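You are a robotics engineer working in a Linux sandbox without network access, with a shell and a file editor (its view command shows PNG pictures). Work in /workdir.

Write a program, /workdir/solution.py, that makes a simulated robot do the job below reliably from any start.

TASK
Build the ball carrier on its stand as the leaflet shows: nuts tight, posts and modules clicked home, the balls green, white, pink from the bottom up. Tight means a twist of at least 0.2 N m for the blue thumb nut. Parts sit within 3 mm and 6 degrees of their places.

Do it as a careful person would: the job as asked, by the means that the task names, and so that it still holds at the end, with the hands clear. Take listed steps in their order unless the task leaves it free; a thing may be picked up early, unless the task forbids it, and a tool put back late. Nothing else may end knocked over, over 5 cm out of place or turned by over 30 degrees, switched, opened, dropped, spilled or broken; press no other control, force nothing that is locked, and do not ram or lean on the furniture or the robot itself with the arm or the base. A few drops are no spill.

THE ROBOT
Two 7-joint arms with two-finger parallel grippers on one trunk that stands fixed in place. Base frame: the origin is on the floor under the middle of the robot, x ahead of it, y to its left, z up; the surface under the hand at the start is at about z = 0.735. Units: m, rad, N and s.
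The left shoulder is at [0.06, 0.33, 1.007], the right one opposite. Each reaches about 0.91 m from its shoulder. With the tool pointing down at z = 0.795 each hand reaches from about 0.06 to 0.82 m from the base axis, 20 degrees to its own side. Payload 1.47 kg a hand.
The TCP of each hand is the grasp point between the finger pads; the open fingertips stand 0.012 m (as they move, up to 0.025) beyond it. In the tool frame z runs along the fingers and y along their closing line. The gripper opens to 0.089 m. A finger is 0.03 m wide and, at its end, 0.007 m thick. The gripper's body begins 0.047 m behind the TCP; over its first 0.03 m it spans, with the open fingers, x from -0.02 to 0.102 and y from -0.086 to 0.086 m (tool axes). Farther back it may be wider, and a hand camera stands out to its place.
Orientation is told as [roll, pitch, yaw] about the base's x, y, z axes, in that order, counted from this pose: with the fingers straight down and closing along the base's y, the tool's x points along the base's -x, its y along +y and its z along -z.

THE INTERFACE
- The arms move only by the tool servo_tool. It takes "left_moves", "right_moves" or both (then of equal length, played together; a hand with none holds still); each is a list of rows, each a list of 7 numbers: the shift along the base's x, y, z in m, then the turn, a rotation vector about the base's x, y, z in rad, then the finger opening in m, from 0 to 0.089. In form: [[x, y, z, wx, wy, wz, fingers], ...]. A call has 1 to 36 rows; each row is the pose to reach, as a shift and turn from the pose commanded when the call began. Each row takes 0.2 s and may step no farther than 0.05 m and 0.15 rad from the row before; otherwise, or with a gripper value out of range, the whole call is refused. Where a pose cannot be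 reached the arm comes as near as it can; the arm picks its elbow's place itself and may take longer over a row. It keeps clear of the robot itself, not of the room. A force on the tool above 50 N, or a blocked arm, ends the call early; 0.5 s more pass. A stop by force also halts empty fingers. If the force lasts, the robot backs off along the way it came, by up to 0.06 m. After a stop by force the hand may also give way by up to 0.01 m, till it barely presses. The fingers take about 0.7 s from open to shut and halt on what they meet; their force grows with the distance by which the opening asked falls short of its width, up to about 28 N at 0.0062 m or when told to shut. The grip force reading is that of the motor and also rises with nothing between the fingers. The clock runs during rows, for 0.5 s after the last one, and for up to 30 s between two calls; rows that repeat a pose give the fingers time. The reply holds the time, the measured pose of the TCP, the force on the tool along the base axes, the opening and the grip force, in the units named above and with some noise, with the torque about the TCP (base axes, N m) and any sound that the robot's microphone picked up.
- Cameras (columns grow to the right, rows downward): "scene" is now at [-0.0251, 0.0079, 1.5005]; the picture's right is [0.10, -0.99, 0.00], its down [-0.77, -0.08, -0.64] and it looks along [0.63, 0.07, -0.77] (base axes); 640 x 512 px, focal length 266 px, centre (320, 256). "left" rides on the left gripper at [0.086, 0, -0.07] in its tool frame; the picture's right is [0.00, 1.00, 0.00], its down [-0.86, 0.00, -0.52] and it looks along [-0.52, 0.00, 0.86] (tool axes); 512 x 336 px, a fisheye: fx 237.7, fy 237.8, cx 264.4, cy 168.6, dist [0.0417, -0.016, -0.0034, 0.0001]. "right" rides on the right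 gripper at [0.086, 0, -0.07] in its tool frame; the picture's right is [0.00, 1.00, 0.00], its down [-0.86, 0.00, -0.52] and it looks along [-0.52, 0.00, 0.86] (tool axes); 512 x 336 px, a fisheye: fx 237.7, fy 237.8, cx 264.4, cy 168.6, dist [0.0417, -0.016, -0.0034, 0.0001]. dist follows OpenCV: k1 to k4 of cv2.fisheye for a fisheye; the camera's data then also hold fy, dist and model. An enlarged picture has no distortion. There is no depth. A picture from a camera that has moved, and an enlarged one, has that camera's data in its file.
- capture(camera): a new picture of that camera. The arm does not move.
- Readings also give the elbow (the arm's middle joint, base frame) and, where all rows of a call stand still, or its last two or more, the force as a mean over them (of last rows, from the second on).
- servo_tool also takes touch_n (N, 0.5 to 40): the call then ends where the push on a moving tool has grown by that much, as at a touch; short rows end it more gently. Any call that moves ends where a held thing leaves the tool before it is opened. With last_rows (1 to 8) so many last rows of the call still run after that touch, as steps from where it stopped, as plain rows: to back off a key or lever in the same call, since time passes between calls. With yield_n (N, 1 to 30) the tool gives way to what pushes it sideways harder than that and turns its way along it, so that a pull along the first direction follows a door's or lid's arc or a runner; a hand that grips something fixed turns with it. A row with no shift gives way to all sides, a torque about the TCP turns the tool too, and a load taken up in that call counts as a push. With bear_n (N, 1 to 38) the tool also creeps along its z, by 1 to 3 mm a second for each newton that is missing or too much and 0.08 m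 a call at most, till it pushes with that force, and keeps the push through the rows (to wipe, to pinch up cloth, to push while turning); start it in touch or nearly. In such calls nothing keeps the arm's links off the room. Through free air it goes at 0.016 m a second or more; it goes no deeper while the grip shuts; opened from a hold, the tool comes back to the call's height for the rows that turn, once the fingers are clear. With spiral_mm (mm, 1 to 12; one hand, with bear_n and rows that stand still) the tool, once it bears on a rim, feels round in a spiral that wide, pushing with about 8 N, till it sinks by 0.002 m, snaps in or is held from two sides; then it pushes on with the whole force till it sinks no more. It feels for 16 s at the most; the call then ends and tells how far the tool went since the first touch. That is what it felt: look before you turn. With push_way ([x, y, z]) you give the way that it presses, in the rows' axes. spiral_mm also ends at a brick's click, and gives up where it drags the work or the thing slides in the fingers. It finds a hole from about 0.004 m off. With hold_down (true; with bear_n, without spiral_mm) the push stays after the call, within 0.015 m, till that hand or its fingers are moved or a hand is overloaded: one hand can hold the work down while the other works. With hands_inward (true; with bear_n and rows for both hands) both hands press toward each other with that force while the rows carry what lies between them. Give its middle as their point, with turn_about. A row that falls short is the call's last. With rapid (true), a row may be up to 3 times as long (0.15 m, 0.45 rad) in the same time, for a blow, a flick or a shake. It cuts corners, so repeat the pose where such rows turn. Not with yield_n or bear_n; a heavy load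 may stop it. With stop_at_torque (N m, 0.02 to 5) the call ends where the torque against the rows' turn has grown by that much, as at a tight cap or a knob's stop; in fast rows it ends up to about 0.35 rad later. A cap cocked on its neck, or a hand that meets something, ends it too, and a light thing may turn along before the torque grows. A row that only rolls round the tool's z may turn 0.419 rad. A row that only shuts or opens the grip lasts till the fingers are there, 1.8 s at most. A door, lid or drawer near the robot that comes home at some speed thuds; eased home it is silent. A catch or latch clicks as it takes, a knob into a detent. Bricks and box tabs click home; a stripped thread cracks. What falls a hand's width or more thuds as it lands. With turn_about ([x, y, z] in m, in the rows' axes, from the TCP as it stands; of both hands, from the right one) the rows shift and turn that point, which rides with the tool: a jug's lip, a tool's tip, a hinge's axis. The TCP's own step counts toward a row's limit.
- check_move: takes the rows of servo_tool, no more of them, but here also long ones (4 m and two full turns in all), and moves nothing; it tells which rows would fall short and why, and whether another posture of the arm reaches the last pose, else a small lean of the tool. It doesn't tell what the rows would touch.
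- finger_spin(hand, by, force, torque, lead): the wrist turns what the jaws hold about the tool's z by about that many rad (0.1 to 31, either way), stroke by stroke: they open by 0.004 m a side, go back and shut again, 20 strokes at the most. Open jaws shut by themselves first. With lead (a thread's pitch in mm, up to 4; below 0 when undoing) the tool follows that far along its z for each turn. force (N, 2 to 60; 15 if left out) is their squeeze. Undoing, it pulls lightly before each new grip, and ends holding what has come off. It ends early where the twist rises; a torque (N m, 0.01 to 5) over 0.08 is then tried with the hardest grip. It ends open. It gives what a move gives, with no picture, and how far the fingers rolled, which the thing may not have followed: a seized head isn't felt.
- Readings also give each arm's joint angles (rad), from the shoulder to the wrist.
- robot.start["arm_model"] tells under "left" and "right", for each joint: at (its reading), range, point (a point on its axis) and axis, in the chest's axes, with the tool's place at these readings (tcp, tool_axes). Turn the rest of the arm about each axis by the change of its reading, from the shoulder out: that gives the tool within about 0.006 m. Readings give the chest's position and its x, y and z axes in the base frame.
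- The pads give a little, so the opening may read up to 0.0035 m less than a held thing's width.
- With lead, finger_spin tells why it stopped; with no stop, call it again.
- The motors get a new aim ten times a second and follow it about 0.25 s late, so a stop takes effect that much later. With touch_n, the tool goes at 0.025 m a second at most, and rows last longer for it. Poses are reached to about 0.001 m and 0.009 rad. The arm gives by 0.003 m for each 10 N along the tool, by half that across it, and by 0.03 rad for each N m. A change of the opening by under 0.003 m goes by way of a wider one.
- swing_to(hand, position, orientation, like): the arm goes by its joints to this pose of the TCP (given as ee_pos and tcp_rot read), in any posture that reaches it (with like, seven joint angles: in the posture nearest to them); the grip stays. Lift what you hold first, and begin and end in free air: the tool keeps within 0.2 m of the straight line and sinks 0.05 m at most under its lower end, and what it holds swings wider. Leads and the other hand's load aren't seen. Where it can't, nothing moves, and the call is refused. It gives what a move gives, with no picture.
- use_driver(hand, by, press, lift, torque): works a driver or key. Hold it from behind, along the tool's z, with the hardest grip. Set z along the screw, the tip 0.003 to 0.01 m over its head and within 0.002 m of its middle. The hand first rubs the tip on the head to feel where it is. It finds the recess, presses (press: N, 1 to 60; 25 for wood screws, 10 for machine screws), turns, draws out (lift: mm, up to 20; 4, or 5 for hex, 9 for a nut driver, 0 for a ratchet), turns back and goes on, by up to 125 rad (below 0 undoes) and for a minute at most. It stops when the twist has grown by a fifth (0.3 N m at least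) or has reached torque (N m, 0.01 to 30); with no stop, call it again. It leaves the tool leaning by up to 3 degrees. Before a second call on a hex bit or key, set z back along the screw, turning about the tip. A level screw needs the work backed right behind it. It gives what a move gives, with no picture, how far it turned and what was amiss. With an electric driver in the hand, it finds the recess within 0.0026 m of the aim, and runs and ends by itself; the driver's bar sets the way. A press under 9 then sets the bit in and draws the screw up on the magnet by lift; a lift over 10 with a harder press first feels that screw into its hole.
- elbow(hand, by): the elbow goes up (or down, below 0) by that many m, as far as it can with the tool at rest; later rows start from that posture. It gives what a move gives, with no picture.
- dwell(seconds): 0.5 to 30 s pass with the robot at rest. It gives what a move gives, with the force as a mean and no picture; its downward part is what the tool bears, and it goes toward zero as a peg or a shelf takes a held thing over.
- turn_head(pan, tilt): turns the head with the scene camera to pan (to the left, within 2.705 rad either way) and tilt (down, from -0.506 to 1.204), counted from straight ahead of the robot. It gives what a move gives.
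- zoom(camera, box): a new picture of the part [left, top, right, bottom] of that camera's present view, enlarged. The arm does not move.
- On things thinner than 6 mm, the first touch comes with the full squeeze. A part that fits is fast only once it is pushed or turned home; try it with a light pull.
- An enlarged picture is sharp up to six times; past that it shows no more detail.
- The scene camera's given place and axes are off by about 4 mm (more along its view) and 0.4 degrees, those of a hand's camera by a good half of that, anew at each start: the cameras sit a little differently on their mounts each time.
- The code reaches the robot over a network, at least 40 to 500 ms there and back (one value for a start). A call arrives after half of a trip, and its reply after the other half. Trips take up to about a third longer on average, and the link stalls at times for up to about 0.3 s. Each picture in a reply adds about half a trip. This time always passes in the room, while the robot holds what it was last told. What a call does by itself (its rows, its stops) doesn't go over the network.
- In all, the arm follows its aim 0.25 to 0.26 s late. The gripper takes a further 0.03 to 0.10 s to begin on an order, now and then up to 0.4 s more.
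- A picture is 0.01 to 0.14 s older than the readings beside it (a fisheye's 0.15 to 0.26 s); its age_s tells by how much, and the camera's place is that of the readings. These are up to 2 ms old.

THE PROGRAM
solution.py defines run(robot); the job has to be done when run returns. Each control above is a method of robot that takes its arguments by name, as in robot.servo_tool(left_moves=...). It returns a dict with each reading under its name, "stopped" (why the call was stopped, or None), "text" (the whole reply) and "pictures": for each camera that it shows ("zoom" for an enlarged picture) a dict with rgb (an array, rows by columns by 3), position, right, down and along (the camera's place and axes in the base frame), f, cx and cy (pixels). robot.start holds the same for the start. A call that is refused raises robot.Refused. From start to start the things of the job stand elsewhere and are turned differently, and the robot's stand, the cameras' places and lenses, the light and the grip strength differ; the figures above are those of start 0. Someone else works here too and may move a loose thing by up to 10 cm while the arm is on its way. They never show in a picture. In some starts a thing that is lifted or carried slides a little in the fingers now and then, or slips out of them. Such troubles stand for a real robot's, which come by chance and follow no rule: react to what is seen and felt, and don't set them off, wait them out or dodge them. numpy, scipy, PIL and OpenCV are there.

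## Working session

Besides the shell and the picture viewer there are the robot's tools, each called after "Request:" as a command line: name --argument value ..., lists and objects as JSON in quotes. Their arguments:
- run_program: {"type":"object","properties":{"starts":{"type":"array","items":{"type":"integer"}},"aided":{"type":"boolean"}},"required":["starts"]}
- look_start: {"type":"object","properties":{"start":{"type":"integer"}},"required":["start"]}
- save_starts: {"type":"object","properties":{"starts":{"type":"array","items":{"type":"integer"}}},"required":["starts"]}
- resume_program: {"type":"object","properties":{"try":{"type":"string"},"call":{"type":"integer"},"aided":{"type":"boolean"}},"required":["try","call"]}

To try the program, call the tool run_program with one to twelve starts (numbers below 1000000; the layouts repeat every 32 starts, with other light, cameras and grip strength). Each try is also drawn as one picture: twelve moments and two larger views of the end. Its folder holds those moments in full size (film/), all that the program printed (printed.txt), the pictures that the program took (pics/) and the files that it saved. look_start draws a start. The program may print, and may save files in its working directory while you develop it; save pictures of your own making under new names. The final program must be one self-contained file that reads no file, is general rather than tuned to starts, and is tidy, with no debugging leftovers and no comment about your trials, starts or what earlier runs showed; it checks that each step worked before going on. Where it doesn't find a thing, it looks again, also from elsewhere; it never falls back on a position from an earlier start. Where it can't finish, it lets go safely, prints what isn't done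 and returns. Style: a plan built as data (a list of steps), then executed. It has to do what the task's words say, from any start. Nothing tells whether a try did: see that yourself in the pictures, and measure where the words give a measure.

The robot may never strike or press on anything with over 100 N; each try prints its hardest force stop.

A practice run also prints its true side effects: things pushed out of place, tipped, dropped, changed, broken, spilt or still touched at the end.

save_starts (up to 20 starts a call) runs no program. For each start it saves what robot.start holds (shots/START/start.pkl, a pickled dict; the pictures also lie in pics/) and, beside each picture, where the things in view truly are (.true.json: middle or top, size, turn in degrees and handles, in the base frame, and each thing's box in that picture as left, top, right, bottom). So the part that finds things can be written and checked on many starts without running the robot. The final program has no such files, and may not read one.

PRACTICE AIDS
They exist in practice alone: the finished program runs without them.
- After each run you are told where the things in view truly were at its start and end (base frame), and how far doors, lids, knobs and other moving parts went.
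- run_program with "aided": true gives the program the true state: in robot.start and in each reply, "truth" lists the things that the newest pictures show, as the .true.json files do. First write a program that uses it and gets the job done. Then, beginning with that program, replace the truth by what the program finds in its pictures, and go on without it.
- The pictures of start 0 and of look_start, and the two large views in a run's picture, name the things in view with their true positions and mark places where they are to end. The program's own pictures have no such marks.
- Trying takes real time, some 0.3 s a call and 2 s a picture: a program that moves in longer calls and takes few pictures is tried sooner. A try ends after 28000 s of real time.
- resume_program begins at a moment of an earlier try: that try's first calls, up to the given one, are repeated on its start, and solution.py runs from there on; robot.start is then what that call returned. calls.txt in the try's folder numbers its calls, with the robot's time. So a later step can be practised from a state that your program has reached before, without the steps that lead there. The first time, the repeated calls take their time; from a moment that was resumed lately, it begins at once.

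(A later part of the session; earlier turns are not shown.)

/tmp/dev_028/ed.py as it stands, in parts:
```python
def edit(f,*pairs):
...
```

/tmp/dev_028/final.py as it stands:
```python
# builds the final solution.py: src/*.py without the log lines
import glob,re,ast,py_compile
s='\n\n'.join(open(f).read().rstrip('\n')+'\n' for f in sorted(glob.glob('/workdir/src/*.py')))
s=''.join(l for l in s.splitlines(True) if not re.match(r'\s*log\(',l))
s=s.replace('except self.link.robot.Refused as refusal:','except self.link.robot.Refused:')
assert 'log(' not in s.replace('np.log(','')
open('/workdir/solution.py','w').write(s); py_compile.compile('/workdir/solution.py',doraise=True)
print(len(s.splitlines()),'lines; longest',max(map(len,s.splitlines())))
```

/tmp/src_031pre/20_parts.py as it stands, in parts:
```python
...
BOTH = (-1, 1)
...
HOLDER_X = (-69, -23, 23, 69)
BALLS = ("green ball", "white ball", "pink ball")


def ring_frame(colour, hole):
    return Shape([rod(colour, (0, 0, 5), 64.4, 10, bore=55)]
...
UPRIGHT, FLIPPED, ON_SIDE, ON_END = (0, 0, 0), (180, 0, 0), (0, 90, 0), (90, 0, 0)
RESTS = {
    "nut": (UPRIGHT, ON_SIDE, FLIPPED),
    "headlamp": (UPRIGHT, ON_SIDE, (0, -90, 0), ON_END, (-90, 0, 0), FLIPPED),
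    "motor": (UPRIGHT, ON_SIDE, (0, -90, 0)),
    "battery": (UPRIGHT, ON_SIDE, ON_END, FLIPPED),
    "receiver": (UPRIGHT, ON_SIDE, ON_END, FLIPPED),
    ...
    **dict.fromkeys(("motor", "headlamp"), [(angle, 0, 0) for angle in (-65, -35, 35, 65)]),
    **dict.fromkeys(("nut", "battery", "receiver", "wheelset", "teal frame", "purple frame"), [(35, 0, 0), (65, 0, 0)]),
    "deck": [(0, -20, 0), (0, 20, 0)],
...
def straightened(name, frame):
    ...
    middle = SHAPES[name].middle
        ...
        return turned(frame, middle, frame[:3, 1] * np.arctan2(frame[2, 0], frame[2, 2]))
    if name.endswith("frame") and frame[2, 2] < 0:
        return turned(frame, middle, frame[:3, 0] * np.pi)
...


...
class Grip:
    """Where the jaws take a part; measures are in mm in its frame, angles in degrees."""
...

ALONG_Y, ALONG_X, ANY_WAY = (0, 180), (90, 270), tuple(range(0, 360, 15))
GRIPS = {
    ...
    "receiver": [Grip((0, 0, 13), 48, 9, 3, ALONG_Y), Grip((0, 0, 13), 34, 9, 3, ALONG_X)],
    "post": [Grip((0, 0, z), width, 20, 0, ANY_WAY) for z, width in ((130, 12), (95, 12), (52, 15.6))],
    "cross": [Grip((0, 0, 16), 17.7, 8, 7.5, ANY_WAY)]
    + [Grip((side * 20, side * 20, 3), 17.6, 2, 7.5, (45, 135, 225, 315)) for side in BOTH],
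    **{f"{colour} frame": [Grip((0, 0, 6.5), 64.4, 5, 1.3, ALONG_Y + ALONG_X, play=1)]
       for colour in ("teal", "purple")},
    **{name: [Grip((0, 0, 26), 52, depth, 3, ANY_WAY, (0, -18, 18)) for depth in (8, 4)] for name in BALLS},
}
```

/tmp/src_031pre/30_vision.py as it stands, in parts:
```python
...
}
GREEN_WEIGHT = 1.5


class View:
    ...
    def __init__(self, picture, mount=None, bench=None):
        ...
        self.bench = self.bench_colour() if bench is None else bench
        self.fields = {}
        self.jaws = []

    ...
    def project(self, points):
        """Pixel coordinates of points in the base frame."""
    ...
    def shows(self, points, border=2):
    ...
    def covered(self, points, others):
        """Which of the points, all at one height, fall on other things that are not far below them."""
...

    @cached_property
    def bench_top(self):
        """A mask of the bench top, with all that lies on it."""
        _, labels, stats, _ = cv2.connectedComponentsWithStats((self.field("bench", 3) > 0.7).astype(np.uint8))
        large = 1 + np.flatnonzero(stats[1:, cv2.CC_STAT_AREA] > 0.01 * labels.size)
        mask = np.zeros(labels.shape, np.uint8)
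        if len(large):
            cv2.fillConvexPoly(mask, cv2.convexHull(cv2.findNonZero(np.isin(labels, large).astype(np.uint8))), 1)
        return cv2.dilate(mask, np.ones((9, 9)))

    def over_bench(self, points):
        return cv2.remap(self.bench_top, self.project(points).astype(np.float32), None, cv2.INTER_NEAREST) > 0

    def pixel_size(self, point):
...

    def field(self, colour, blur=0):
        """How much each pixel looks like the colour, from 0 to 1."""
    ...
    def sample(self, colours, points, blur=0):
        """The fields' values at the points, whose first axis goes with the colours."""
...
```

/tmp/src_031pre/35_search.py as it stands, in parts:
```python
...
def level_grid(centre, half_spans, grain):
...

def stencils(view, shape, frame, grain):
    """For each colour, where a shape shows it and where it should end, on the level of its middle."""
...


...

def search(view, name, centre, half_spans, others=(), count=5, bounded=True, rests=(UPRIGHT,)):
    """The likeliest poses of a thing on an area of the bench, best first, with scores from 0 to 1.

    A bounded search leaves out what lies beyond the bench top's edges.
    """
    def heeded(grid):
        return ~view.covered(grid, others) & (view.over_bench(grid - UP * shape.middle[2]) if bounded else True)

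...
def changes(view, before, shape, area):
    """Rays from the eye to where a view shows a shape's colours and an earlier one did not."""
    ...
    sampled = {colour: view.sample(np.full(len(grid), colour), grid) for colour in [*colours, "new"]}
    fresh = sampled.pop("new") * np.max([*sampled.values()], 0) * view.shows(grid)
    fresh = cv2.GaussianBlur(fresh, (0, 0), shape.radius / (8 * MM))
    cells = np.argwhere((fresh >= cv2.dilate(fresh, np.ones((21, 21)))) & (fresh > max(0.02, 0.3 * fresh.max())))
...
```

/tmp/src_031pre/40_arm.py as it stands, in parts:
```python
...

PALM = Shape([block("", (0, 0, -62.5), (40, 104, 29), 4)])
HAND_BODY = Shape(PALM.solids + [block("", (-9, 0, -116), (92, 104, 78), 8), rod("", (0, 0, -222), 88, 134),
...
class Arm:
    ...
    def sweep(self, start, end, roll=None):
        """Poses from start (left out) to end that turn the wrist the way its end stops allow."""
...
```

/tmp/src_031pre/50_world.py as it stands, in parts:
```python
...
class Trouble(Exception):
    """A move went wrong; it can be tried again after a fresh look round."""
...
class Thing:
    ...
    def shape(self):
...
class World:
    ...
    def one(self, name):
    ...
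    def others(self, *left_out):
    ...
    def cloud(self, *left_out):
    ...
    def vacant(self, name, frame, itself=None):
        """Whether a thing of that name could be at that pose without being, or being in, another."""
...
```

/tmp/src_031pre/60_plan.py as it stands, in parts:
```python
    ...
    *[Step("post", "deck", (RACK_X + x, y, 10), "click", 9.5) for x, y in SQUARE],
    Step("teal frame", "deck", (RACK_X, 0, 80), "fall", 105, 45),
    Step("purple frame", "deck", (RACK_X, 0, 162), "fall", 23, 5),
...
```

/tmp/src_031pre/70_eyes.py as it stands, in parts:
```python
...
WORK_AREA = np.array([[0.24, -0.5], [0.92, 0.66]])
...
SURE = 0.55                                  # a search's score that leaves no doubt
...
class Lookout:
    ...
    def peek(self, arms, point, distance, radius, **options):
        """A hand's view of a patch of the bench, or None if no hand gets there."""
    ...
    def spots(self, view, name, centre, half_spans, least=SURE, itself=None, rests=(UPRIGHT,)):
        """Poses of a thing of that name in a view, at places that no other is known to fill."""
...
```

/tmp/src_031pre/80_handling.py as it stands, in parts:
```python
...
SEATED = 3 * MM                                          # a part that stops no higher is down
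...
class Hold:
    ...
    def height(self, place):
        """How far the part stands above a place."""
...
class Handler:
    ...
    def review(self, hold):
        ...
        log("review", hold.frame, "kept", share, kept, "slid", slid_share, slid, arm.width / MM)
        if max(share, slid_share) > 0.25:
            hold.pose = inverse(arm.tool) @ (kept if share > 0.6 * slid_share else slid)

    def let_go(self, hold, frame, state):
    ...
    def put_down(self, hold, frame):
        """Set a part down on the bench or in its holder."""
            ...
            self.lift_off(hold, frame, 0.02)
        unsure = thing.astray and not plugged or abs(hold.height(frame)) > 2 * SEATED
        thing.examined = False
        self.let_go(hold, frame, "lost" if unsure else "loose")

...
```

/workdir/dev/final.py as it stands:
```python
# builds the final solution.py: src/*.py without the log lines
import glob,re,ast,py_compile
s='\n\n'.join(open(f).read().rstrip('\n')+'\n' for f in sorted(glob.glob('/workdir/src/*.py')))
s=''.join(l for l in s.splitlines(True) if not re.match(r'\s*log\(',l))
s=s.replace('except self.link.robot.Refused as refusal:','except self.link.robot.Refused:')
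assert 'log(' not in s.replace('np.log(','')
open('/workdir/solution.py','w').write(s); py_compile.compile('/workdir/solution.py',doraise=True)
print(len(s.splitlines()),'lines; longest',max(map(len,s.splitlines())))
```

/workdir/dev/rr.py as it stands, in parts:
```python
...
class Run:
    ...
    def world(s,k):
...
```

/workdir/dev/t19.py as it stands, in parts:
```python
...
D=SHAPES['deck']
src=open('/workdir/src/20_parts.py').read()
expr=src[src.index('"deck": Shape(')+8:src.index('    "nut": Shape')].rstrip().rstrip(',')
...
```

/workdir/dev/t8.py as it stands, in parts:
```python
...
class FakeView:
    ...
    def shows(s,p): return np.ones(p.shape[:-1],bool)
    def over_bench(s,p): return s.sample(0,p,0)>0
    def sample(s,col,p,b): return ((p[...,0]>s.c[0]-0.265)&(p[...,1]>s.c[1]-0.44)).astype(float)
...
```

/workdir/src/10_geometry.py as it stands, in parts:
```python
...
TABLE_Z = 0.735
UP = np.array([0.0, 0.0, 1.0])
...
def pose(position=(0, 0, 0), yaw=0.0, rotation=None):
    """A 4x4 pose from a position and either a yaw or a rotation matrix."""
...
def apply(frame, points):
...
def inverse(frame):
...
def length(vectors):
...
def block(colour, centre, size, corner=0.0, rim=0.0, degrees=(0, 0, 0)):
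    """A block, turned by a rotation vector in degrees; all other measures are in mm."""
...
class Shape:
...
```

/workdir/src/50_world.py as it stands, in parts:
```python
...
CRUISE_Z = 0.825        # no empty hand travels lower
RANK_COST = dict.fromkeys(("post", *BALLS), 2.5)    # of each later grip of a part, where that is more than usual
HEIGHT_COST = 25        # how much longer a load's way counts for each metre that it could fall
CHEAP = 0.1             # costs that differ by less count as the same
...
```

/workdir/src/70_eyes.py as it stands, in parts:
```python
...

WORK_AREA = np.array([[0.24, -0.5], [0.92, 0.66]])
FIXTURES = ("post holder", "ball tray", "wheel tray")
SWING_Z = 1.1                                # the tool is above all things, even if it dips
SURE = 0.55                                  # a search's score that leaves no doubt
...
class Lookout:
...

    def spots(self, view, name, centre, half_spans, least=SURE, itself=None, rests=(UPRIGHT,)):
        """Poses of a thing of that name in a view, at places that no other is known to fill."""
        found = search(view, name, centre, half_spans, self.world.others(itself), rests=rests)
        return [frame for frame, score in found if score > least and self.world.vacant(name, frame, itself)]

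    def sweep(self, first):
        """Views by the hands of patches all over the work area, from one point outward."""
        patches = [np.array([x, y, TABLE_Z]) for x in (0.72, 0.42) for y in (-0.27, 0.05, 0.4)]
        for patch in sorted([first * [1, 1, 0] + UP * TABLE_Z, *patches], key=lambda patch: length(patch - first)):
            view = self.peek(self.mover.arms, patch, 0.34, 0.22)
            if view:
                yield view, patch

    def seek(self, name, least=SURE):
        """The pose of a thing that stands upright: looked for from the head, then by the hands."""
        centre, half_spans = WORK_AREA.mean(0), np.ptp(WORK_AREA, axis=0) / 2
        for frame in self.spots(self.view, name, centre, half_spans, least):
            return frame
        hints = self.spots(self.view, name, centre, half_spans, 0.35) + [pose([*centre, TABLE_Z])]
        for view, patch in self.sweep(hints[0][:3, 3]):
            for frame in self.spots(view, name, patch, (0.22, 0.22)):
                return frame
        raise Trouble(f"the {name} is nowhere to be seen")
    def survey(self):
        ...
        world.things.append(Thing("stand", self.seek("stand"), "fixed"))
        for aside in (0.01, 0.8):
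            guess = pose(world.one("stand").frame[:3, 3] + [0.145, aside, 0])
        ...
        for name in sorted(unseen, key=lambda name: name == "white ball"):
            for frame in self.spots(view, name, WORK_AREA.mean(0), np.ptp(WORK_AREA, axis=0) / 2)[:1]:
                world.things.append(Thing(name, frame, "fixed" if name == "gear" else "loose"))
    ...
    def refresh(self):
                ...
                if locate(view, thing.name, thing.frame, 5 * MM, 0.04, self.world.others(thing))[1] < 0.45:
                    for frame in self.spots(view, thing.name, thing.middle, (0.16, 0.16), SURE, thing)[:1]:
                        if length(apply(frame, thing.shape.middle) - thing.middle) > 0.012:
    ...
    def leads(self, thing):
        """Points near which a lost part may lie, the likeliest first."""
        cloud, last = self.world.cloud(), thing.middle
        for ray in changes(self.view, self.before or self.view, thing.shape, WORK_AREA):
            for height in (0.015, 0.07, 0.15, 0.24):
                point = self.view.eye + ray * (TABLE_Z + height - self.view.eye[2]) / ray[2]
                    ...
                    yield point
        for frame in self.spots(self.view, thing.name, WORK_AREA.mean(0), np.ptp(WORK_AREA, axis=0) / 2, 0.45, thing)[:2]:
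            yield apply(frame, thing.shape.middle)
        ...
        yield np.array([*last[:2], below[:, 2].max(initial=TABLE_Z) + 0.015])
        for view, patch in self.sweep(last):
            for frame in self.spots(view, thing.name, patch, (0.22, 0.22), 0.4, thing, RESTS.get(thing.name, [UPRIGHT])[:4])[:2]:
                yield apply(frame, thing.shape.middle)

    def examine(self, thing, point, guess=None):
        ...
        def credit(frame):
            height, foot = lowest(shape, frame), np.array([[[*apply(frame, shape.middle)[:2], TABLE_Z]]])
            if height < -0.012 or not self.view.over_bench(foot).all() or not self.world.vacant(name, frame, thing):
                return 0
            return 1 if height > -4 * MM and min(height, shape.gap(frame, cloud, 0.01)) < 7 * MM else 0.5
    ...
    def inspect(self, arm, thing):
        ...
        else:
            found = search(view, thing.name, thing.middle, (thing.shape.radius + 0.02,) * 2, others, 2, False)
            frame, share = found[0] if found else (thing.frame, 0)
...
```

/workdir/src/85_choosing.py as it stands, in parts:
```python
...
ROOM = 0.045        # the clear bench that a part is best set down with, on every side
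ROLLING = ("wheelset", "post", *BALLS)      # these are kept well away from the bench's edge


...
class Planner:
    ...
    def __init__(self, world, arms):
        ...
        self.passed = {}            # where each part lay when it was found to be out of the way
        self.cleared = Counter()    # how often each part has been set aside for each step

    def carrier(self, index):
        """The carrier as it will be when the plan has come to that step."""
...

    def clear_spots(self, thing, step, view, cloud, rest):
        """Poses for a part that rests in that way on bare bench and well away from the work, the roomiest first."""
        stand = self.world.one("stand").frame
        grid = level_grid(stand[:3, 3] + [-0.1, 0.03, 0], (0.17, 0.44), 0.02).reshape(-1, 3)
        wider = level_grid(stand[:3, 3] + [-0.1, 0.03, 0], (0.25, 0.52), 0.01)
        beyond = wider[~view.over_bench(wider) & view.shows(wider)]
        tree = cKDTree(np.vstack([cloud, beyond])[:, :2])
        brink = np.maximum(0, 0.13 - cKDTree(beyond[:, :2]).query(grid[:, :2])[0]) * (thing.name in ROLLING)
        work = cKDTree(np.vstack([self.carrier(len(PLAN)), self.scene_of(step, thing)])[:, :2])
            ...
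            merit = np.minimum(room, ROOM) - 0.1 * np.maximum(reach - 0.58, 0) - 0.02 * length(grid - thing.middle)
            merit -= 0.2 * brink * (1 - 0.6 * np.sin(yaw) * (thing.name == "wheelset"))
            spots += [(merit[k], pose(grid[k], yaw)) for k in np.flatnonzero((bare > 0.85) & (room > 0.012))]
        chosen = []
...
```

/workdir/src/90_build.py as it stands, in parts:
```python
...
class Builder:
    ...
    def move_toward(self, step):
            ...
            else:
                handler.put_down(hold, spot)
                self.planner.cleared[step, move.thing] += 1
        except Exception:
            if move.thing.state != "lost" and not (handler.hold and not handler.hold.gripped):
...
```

View /tmp/m.png

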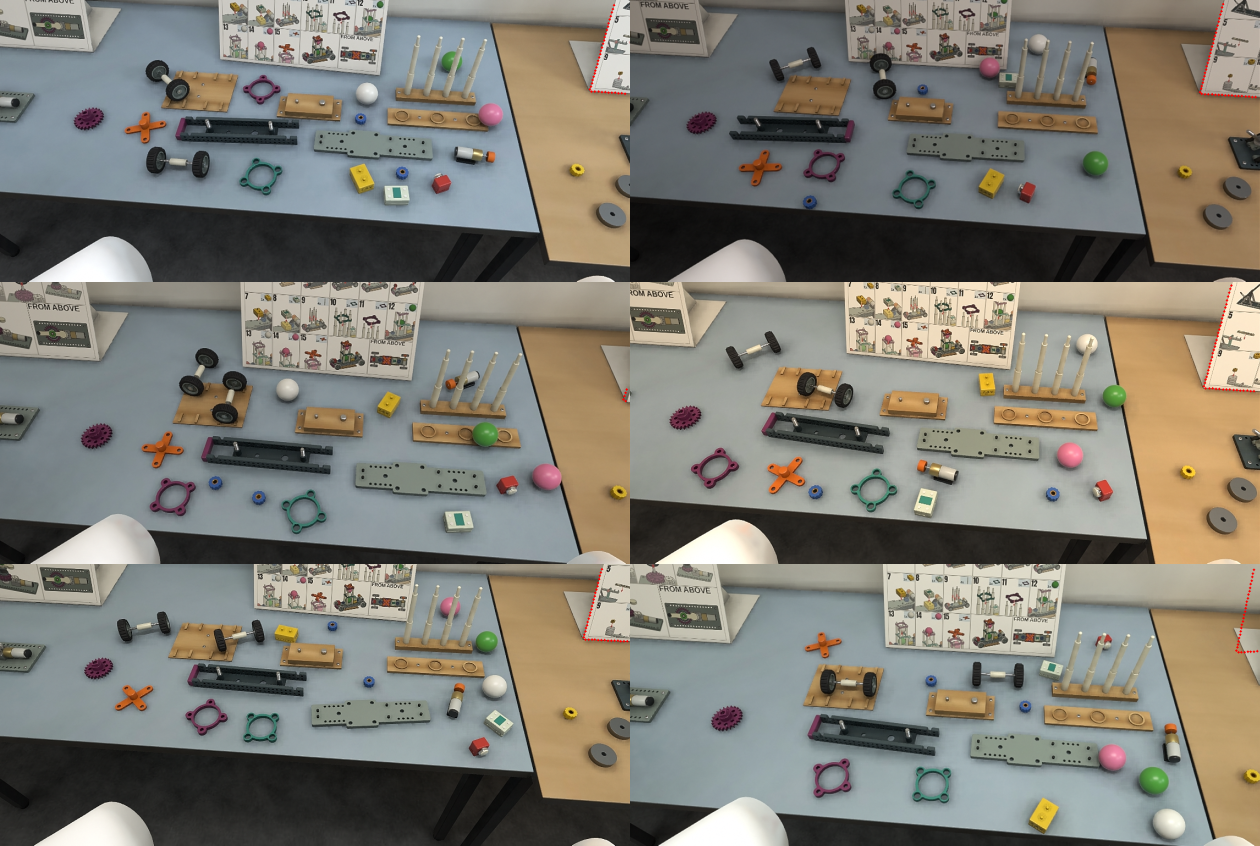

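```bash
cd /workdir; python - <<'E'
exec(open('dev/ed.py').read())
edit('30_vision.py',
('''GREEN_WEIGHT = 1.5
''','''GREEN_WEIGHT = 1.5
OWN_TOP, ALL_TOPS = ("bench",), ("bench", "wood")       # the colours of this bench, and of the next one too
'''),
('''    @cached_property
    def bench_top(self):
        """A mask of the bench top, with all that lies on it."""
        _, labels, stats, _ = cv2.connectedComponentsWithStats((self.field("bench", 3) > 0.7).astype(np.uint8))
        large = 1 + np.flatnonzero(stats[1:, cv2.CC_STAT_AREA] > 0.01 * labels.size)
        mask = np.zeros(labels.shape, np.uint8)
        if len(large):
            cv2.fillConvexPoly(mask, cv2.convexHull(cv2.findNonZero(np.isin(labels, large).astype(np.uint8))), 1)
        return cv2.dilate(mask, np.ones((9, 9)))

    def over_bench(self, points):
        return cv2.remap(self.bench_top, self.project(points).astype(np.float32), None, cv2.INTER_NEAREST) > 0
''','''    def bench_mask(self, tops):
        """A mask of the bench tops of these colours, with all that lies on them."""
        coloured = sum(self.field(colour, 3) for colour in tops) > 0.7
        _, labels, stats, _ = cv2.connectedComponentsWithStats(coloured.astype(np.uint8))
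        large = 1 + np.flatnonzero(stats[1:, cv2.CC_STAT_AREA] > 0.01 * labels.size)
        mask = np.zeros(labels.shape, np.uint8)
        if len(large):
            cv2.fillConvexPoly(mask, cv2.convexHull(cv2.findNonZero(np.isin(labels, large).astype(np.uint8))), 1)
        return cv2.dilate(mask, np.ones((9, 9)))

    def over_bench(self, points, tops=OWN_TOP):
        if tops not in self.masks:
            self.masks[tops] = self.bench_mask(tops)
        return cv2.remap(self.masks[tops], self.project(points).astype(np.float32), None, cv2.INTER_NEAREST) > 0
'''),
('''        self.fields = {}
''','''        self.fields, self.masks = {}, {}
'''))
edit('35_search.py',
('''def search(view, name, centre, half_spans, others=(), count=5, bounded=True, rests=(UPRIGHT,)):''',
 '''def search(view, name, centre, half_spans, others=(), count=5, tops=OWN_TOP, rests=(UPRIGHT,)):'''),
('''    A bounded search leaves out what lies beyond the bench top's edges.''','''    Given the colours of bench tops, it leaves out what lies beyond their edges.'''),
('''(view.over_bench(grid - UP * shape.middle[2]) if bounded else True)''','''(view.over_bench(grid - UP * shape.middle[2], tops) if tops else True)'''),
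('''np.max([*sampled.values()], 0) * view.shows(grid)''','''np.max([*sampled.values()], 0) * (view.over_bench(grid, ALL_TOPS) | (grid[..., 0] > area[:, 0].mean()))'''),
('''    fresh = cv2.GaussianBlur(fresh, (0, 0)''','''    fresh = cv2.GaussianBlur(fresh * view.shows(grid), (0, 0)'''))
edit('20_parts.py',
('''BALLS = ("green ball", "white ball", "pink ball")
''','''BALLS = ("green ball", "white ball", "pink ball")
FRAMES = ("teal frame", "purple frame")
ROLLING = ("wheelset", "post", *BALLS)
'''),
('''("nut", "battery", "receiver", "wheelset", "teal frame", "purple frame")''','''("nut", "battery", "receiver", "wheelset", *FRAMES)'''),
('''    if name.endswith("frame") and frame[2, 2] < 0:''','''    if name in FRAMES and frame[2, 2] < 0:'''),
('''for z, width in ((130, 12), (95, 12), (52, 15.6))],''','''for z, width in ((136, 12), (95, 12), (52, 15.6))],'''),
('''    **{f"{colour} frame": [Grip((0, 0, 6.5), 64.4, 5, 1.3, ALONG_Y + ALONG_X, play=1)]
       for colour in ("teal", "purple")},
''','''    **{name: [Grip((0, 0, 6.5), 64.4, 5, 1.3, ALONG_Y + ALONG_X, play=1)]
       + [Grip((side * 33.5, side * 33.5, 6.5), 18.5, 5, 1.3, SLANTWISE, play=0) for side in BOTH] for name in FRAMES},
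'''),
('''17.6, 2, 7.5, (45, 135, 225, 315)) for side in BOTH],''','''17.6, 2, 7.5, SLANTWISE) for side in BOTH],'''),
('''ALONG_Y, ALONG_X, ANY_WAY = (0, 180), (90, 270), tuple(range(0, 360, 15))''','''ALONG_Y, ALONG_X, SLANTWISE, ANY_WAY = (0, 180), (90, 270), (45, 135, 225, 315), tuple(range(0, 360, 15))'''))
edit('50_world.py',
('''RANK_COST = dict.fromkeys(("post", *BALLS), 2.5)    # of each later grip of a part, where that is more than usual
''','''# The cost of each later grip of a part, where that is more than usual.
RANK_COST = {**dict.fromkeys(("post", *BALLS), 2.5), **dict.fromkeys(FRAMES, 6)}
'''))
edit('70_eyes.py',
('''WORK_AREA = np.array([[0.24, -0.5], [0.92, 0.66]])
''','''WORK_AREA = np.array([[0.24, -0.5], [0.92, 0.66]])
WIDE_AREA = np.array([[0.22, -0.8], [0.98, 0.86]])      # as far as a hand can fetch what has rolled away
'''),
('''    def spots(self, view, name, centre, half_spans, least=SURE, itself=None, rests=(UPRIGHT,)):
        """Poses of a thing of that name in a view, at places that no other is known to fill."""
        found = search(view, name, centre, half_spans, self.world.others(itself), rests=rests)
''','''    def spots(self, view, name, area, least=SURE, itself=None, **options):
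        """Poses of a thing of that name on an area in a view, at places that no other is known to fill."""
        found = search(view, name, area.mean(0), np.ptp(area, axis=0) / 2, self.world.others(itself), **options)
'''),
('''    def sweep(self, first):
        """Views by the hands of patches all over the work area, from one point outward."""
        patches = [np.array([x, y, TABLE_Z]) for x in (0.72, 0.42) for y in (-0.27, 0.05, 0.4)]
        for patch in sorted([first * [1, 1, 0] + UP * TABLE_Z, *patches], key=lambda patch: length(patch - first)):
            view = self.peek(self.mover.arms, patch, 0.34, 0.22)
            if view:
                yield view, patch
''','''    def sweep(self, first, area):
        """Views by the hands of patches all over an area, from one point outward."""
        right, left = area[:, 1] + [0.23, -0.26]
        ys = np.linspace(right, left, round((left - right) / 0.35) + 1)
        for middle in sorted([first[:2], *product((0.72, 0.42), ys)], key=lambda middle: length(middle - first[:2])):
            view = self.peek(self.mover.arms, np.array([*middle, TABLE_Z]), 0.34, 0.22)
            if view:
                yield view, square(middle, 0.22)
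'''),
('''        centre, half_spans = WORK_AREA.mean(0), np.ptp(WORK_AREA, axis=0) / 2
        for frame in self.spots(self.view, name, centre, half_spans, least):
            return frame
        hints = self.spots(self.view, name, centre, half_spans, 0.35) + [pose([*centre, TABLE_Z])]
        for view, patch in self.sweep(hints[0][:3, 3]):
            for frame in self.spots(view, name, patch, (0.22, 0.22)):
''','''        for frame in self.spots(self.view, name, WORK_AREA, least):
            return frame
        hints = [frame[:3, 3] for frame in self.spots(self.view, name, WORK_AREA, 0.35)] + [WORK_AREA.mean(0)]
        for view, patch in self.sweep(hints[0], WORK_AREA):
            for frame in self.spots(view, name, patch):
'''),
('''        for aside in (0.01, 0.8):''','''        for aside in (0.01, 0.8, -0.89):'''),
('''self.spots(view, name, WORK_AREA.mean(0), np.ptp(WORK_AREA, axis=0) / 2)[:1]:''','''self.spots(view, name, WIDE_AREA if name == "gear" else WORK_AREA)[:1]:'''),
('''self.spots(view, thing.name, thing.middle, (0.16, 0.16), SURE, thing)[:1]:''','''self.spots(view, thing.name, square(thing.middle, 0.16), SURE, thing)[:1]:'''),
('''        cloud, last = self.world.cloud(), thing.middle
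        for ray in changes(self.view, self.before or self.view, thing.shape, WORK_AREA):''',
'''        cloud, last = self.world.cloud(), thing.middle
        area, tops = (WIDE_AREA, ALL_TOPS) if thing.name in ROLLING else (WORK_AREA, OWN_TOP)
        for ray in changes(self.view, self.before or self.view, thing.shape, area):'''),
('''self.spots(self.view, thing.name, WORK_AREA.mean(0), np.ptp(WORK_AREA, axis=0) / 2, 0.45, thing)[:2]:''','''self.spots(self.view, thing.name, area, 0.45, thing, tops=tops)[:2]:'''),
('''        for view, patch in self.sweep(last):
            for frame in self.spots(view, thing.name, patch, (0.22, 0.22), 0.4, thing, RESTS.get(thing.name, [UPRIGHT])[:4])[:2]:
''','''        rests = RESTS.get(thing.name, [UPRIGHT])[:4]
        for view, patch in self.sweep(last, area):
            for frame in self.spots(view, thing.name, patch, 0.4, thing, tops=tops, rests=rests)[:2]:
'''),
('''            if height < -0.012 or not self.view.over_bench(foot).all() or not self.world.vacant(name, frame, thing):
''','''            adrift = (self.view.shows(foot) & ~self.view.over_bench(foot, ALL_TOPS)).all()
            if height < -0.012 or adrift or not self.world.vacant(name, frame, thing):
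'''),
('''others, 2, False)''','''others, 2, None)'''))
edit('35_search.py',('''def stencils(view''','''def square(middle, half):
    """The area round a point, as its lowest and highest x and y."""
    return np.array([np.subtract(middle[:2], half), np.add(middle[:2], half)])


def stencils(view'''))
edit('80_handling.py',
('''        if max(share, slid_share) > 0.25:
            hold.pose = inverse(arm.tool) @ (kept if share > 0.6 * slid_share else slid)
''','''        far = length(apply(kept, shape.hull) - apply(slid, shape.hull)).max() > 0.01
        if max(share, slid_share) > 0.25:
            hold.pose = inverse(arm.tool) @ (kept if share > (0.88 if far else 0.6) * slid_share else slid)
'''),
('''        unsure = thing.astray and not plugged or abs(hold.height(frame)) > 2 * SEATED
        thing.examined = False
''','''        if hold.height(frame) > 2 * SEATED and not thing.astray and frame is not hold.origin:
            raise Trouble(f"something is in the way of the {thing.name}")
        unsure = thing.astray and not plugged or abs(hold.height(frame)) > 2 * SEATED
        thing.examined = False
'''))
edit('85_choosing.py',
('''ROLLING = ("wheelset", "post", *BALLS)      # these are kept well away from the bench's edge
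''',''),
('''        self.cleared = Counter()    # how often each part has been set aside for each step
''','''        self.cleared = Counter()    # how often each part has been set aside for each step
        self.tried = []             # each part that was to be set aside, with the place for its middle
'''),
('''    def clear_spots(self, thing, step, view, cloud, rest):
        """Poses for a part that rests in that way on bare bench and well away from the work, the roomiest first."""
        stand = self.world.one("stand").frame
        grid = level_grid(stand[:3, 3] + [-0.1, 0.03, 0], (0.17, 0.44), 0.02).reshape(-1, 3)
        wider = level_grid(stand[:3, 3] + [-0.1, 0.03, 0], (0.25, 0.52), 0.01)
        beyond = wider[~view.over_bench(wider) & view.shows(wider)]
        tree = cKDTree(np.vstack([cloud, beyond])[:, :2])
''','''    def off_limits(self, view, centre):
        """Points round a centre that lie beyond the bench's edges, and those where unknown things lie on it."""
        grid = level_grid(centre, (0.3, 0.62), 0.01)
        shown, on_bench = view.shows(grid), view.over_bench(grid)
        known = cv2.dilate(view.covered(grid, self.world.others()).astype(np.uint8), np.ones((5, 5))) > 0
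        bare = view.sample(np.full(len(grid), "bench"), grid, 3) > 0.4
        return grid[shown & ~on_bench], grid[shown & on_bench & ~known & ~bare]

    def clear_spots(self, thing, step, view, cloud, rest):
        """Poses for a part that rests in that way on bare bench and well away from the work, the roomiest first.

        What may roll is kept away from the bench's edge, and any part from where it has been taken before.
        """
        centre = self.world.one("stand").frame[:3, 3] + [-0.1, 0.03, 0]
        grid = level_grid(centre, (0.17, 0.44), 0.02).reshape(-1, 3)
        beyond, unknown = self.off_limits(view, centre)
        tree = cKDTree(np.vstack([cloud, beyond, unknown])[:, :2])
        used = sum(length(grid[:, :2] - place[:2]) < 0.06 for other, place in self.tried if other is thing)
'''),
('''            merit -= 0.2 * brink * (1 - 0.6 * np.sin(yaw) * (thing.name == "wheelset"))
''','''            merit -= 0.2 * brink * (1 - 0.6 * np.sin(yaw) * (thing.name == "wheelset")) + 0.005 * used ** 2
'''))
edit('90_build.py',
('''            else:
                handler.put_down(hold, spot)
''','''            else:
                self.planner.tried.append((move.thing, apply(spot, move.thing.shape.middle)))
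                handler.put_down(hold, spot)
'''))
edit('40_arm.py',('''PALM = Shape([block("", (0, 0, -62.5), (40, 104, 29), 4)])''','''PALM = Shape([block("", (3, 0, -62.5), (46, 104, 29), 4)])'''))
edit('60_plan.py',('''"fall", 105, 45),''','''"fall", 105, 48),'''))
E
sed -i 's/    def over_bench(s,p): return/    def covered(s,p,o): return np.zeros(p.shape[:-1],bool)\n    def over_bench(s,p,t=0): return/' dev/t8.py
grep -n "bench_top\|bounded\|\.spots(\|\.sweep(" -r dev/*.py src | cut -c1-140; cat dev/common.py | head -20
```

```text
dev/r_data.py:6:        arm.follow(arm.sweep(arm.aim,park,arm.roll)); t=link.readings['clock']
src/50_world.py:340:    line = [start] + arm.sweep(start, goal, roll)
src/70_eyes.py:132:        for frame in self.spots(self.view, name, WORK_AREA, least):
src/70_eyes.py:134:        hints = [frame[:3, 3] for frame in self.spots(self.view, name, WORK_AREA, 0.35)] + [WORK_AREA.mean(0)]
src/70_eyes.py:135:        for view, patch in self.sweep(hints[0], WORK_AREA):
src/70_eyes.py:136:            for frame in self.spots(view, name, patch):
src/70_eyes.py:154:            for frame in self.spots(view, name, WIDE_AREA if name == "gear" else WORK_AREA)[:1]:
src/70_eyes.py:225:                    for frame in self.spots(view, thing.name, square(thing.middle, 0.16), SURE, thing)[:1]:
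src/70_eyes.py:263:        for frame in self.spots(self.view, thing.name, area, 0.45, thing, tops=tops)[:2]:
src/70_eyes.py:268:        for view, patch in self.sweep(last, area):
src/70_eyes.py:269:            for frame in self.spots(view, thing.name, patch, 0.4, thing, tops=tops, rests=rests)[:2]:
import glob, pickle, sys, inspect
for f in sorted(glob.glob('/workdir/src/*.py')): exec(compile(open(f).read(),f,'exec'))
exec(open('/workdir/dev/models.py').read())
sys.path.insert(0,'/workdir/dev')
from orth import pack
np.set_printoptions(precision=2,suppress=True,linewidth=200)
def draw(view,shape,frame,others=(),scale=1.0,reach=1.5,im=None):
    if im is None: im=(255*(view.picture['rgb'][:,:,::-1]/255.)**0.75).astype(np.uint8)
    im=cv2.resize(im,None,fx=scale,fy=scale,interpolation=cv2.INTER_AREA if scale<1 else cv2.INTER_CUBIC)
    P,N,C=outline(view,shape,frame,others)
    if len(P):
        o,w=edge_offsets(view,P,N,C,reach*MM)
        for (u,v),oo,ww in zip((view.project(P)*scale-0.5),o,w):
            cv2.circle(im,(int(u*8),int(v*8)),8,(0,255,0) if ww>0.5 and abs(oo)<max(0.5*MM,view.pixel_size(P[0])) else (0,0,255),-1,cv2.LINE_AA,3)
    return im
def fitdims(views,builder,frame,names,freedom=LYING,reaches=(3,2,1.2,1,1),pitch=2.5,**init):
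    d={k:v.default for k,v in inspect.signature(builder).parameters.items()}; d.update(init); d0=dict(d)
    frames=frame if isinstance(frame,list) else [frame]; groups=views if isinstance(frame,list) else [views]
    for reach in reaches:
        sh=Shape(builder(**d),pitch); alts=[Shape(builder(**{**d,k:d[k]+1e-5}),pitch) for k in names]
```

```bash
cd /workdir; ls; ls runs | tail -15; wc -l src/*; python dev/final.py && python dev/lint.py | head -20; wc -l solution.py
```

```text
__pycache__
dev
pics
runs
shots
solution.py
src
start0
029_start81
029_start82
030_start97
031_start100
031_start102
031_start103
031_start106
031_start108
031_start110
031_start111
031_start112
031_start114
031_start115
031_start96
031_start98
   256 src/10_geometry.py
   183 src/20_parts.py
   258 src/30_vision.py
   179 src/35_search.py
   230 src/40_arm.py
   396 src/50_world.py
    60 src/60_plan.py
   346 src/70_eyes.py
   369 src/80_handling.py
   281 src/85_choosing.py
   126 src/90_build.py
  2684 total
2682 lines; longest 136
unused local axes in solid_edges
unused local struck in stencils
unused local inner in stencils
unused local outer in stencils
unused local best_yaw in peaks
unused local variants in reconstruct
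unused local least in best
unused local frame in calibrate_hand
unused local tree in neighbours
unused local merit in clear_spots
unused local thing in clicked
used once: ['run']
odd attrs: {'Refused', 'start'}
2682 solution.py
```

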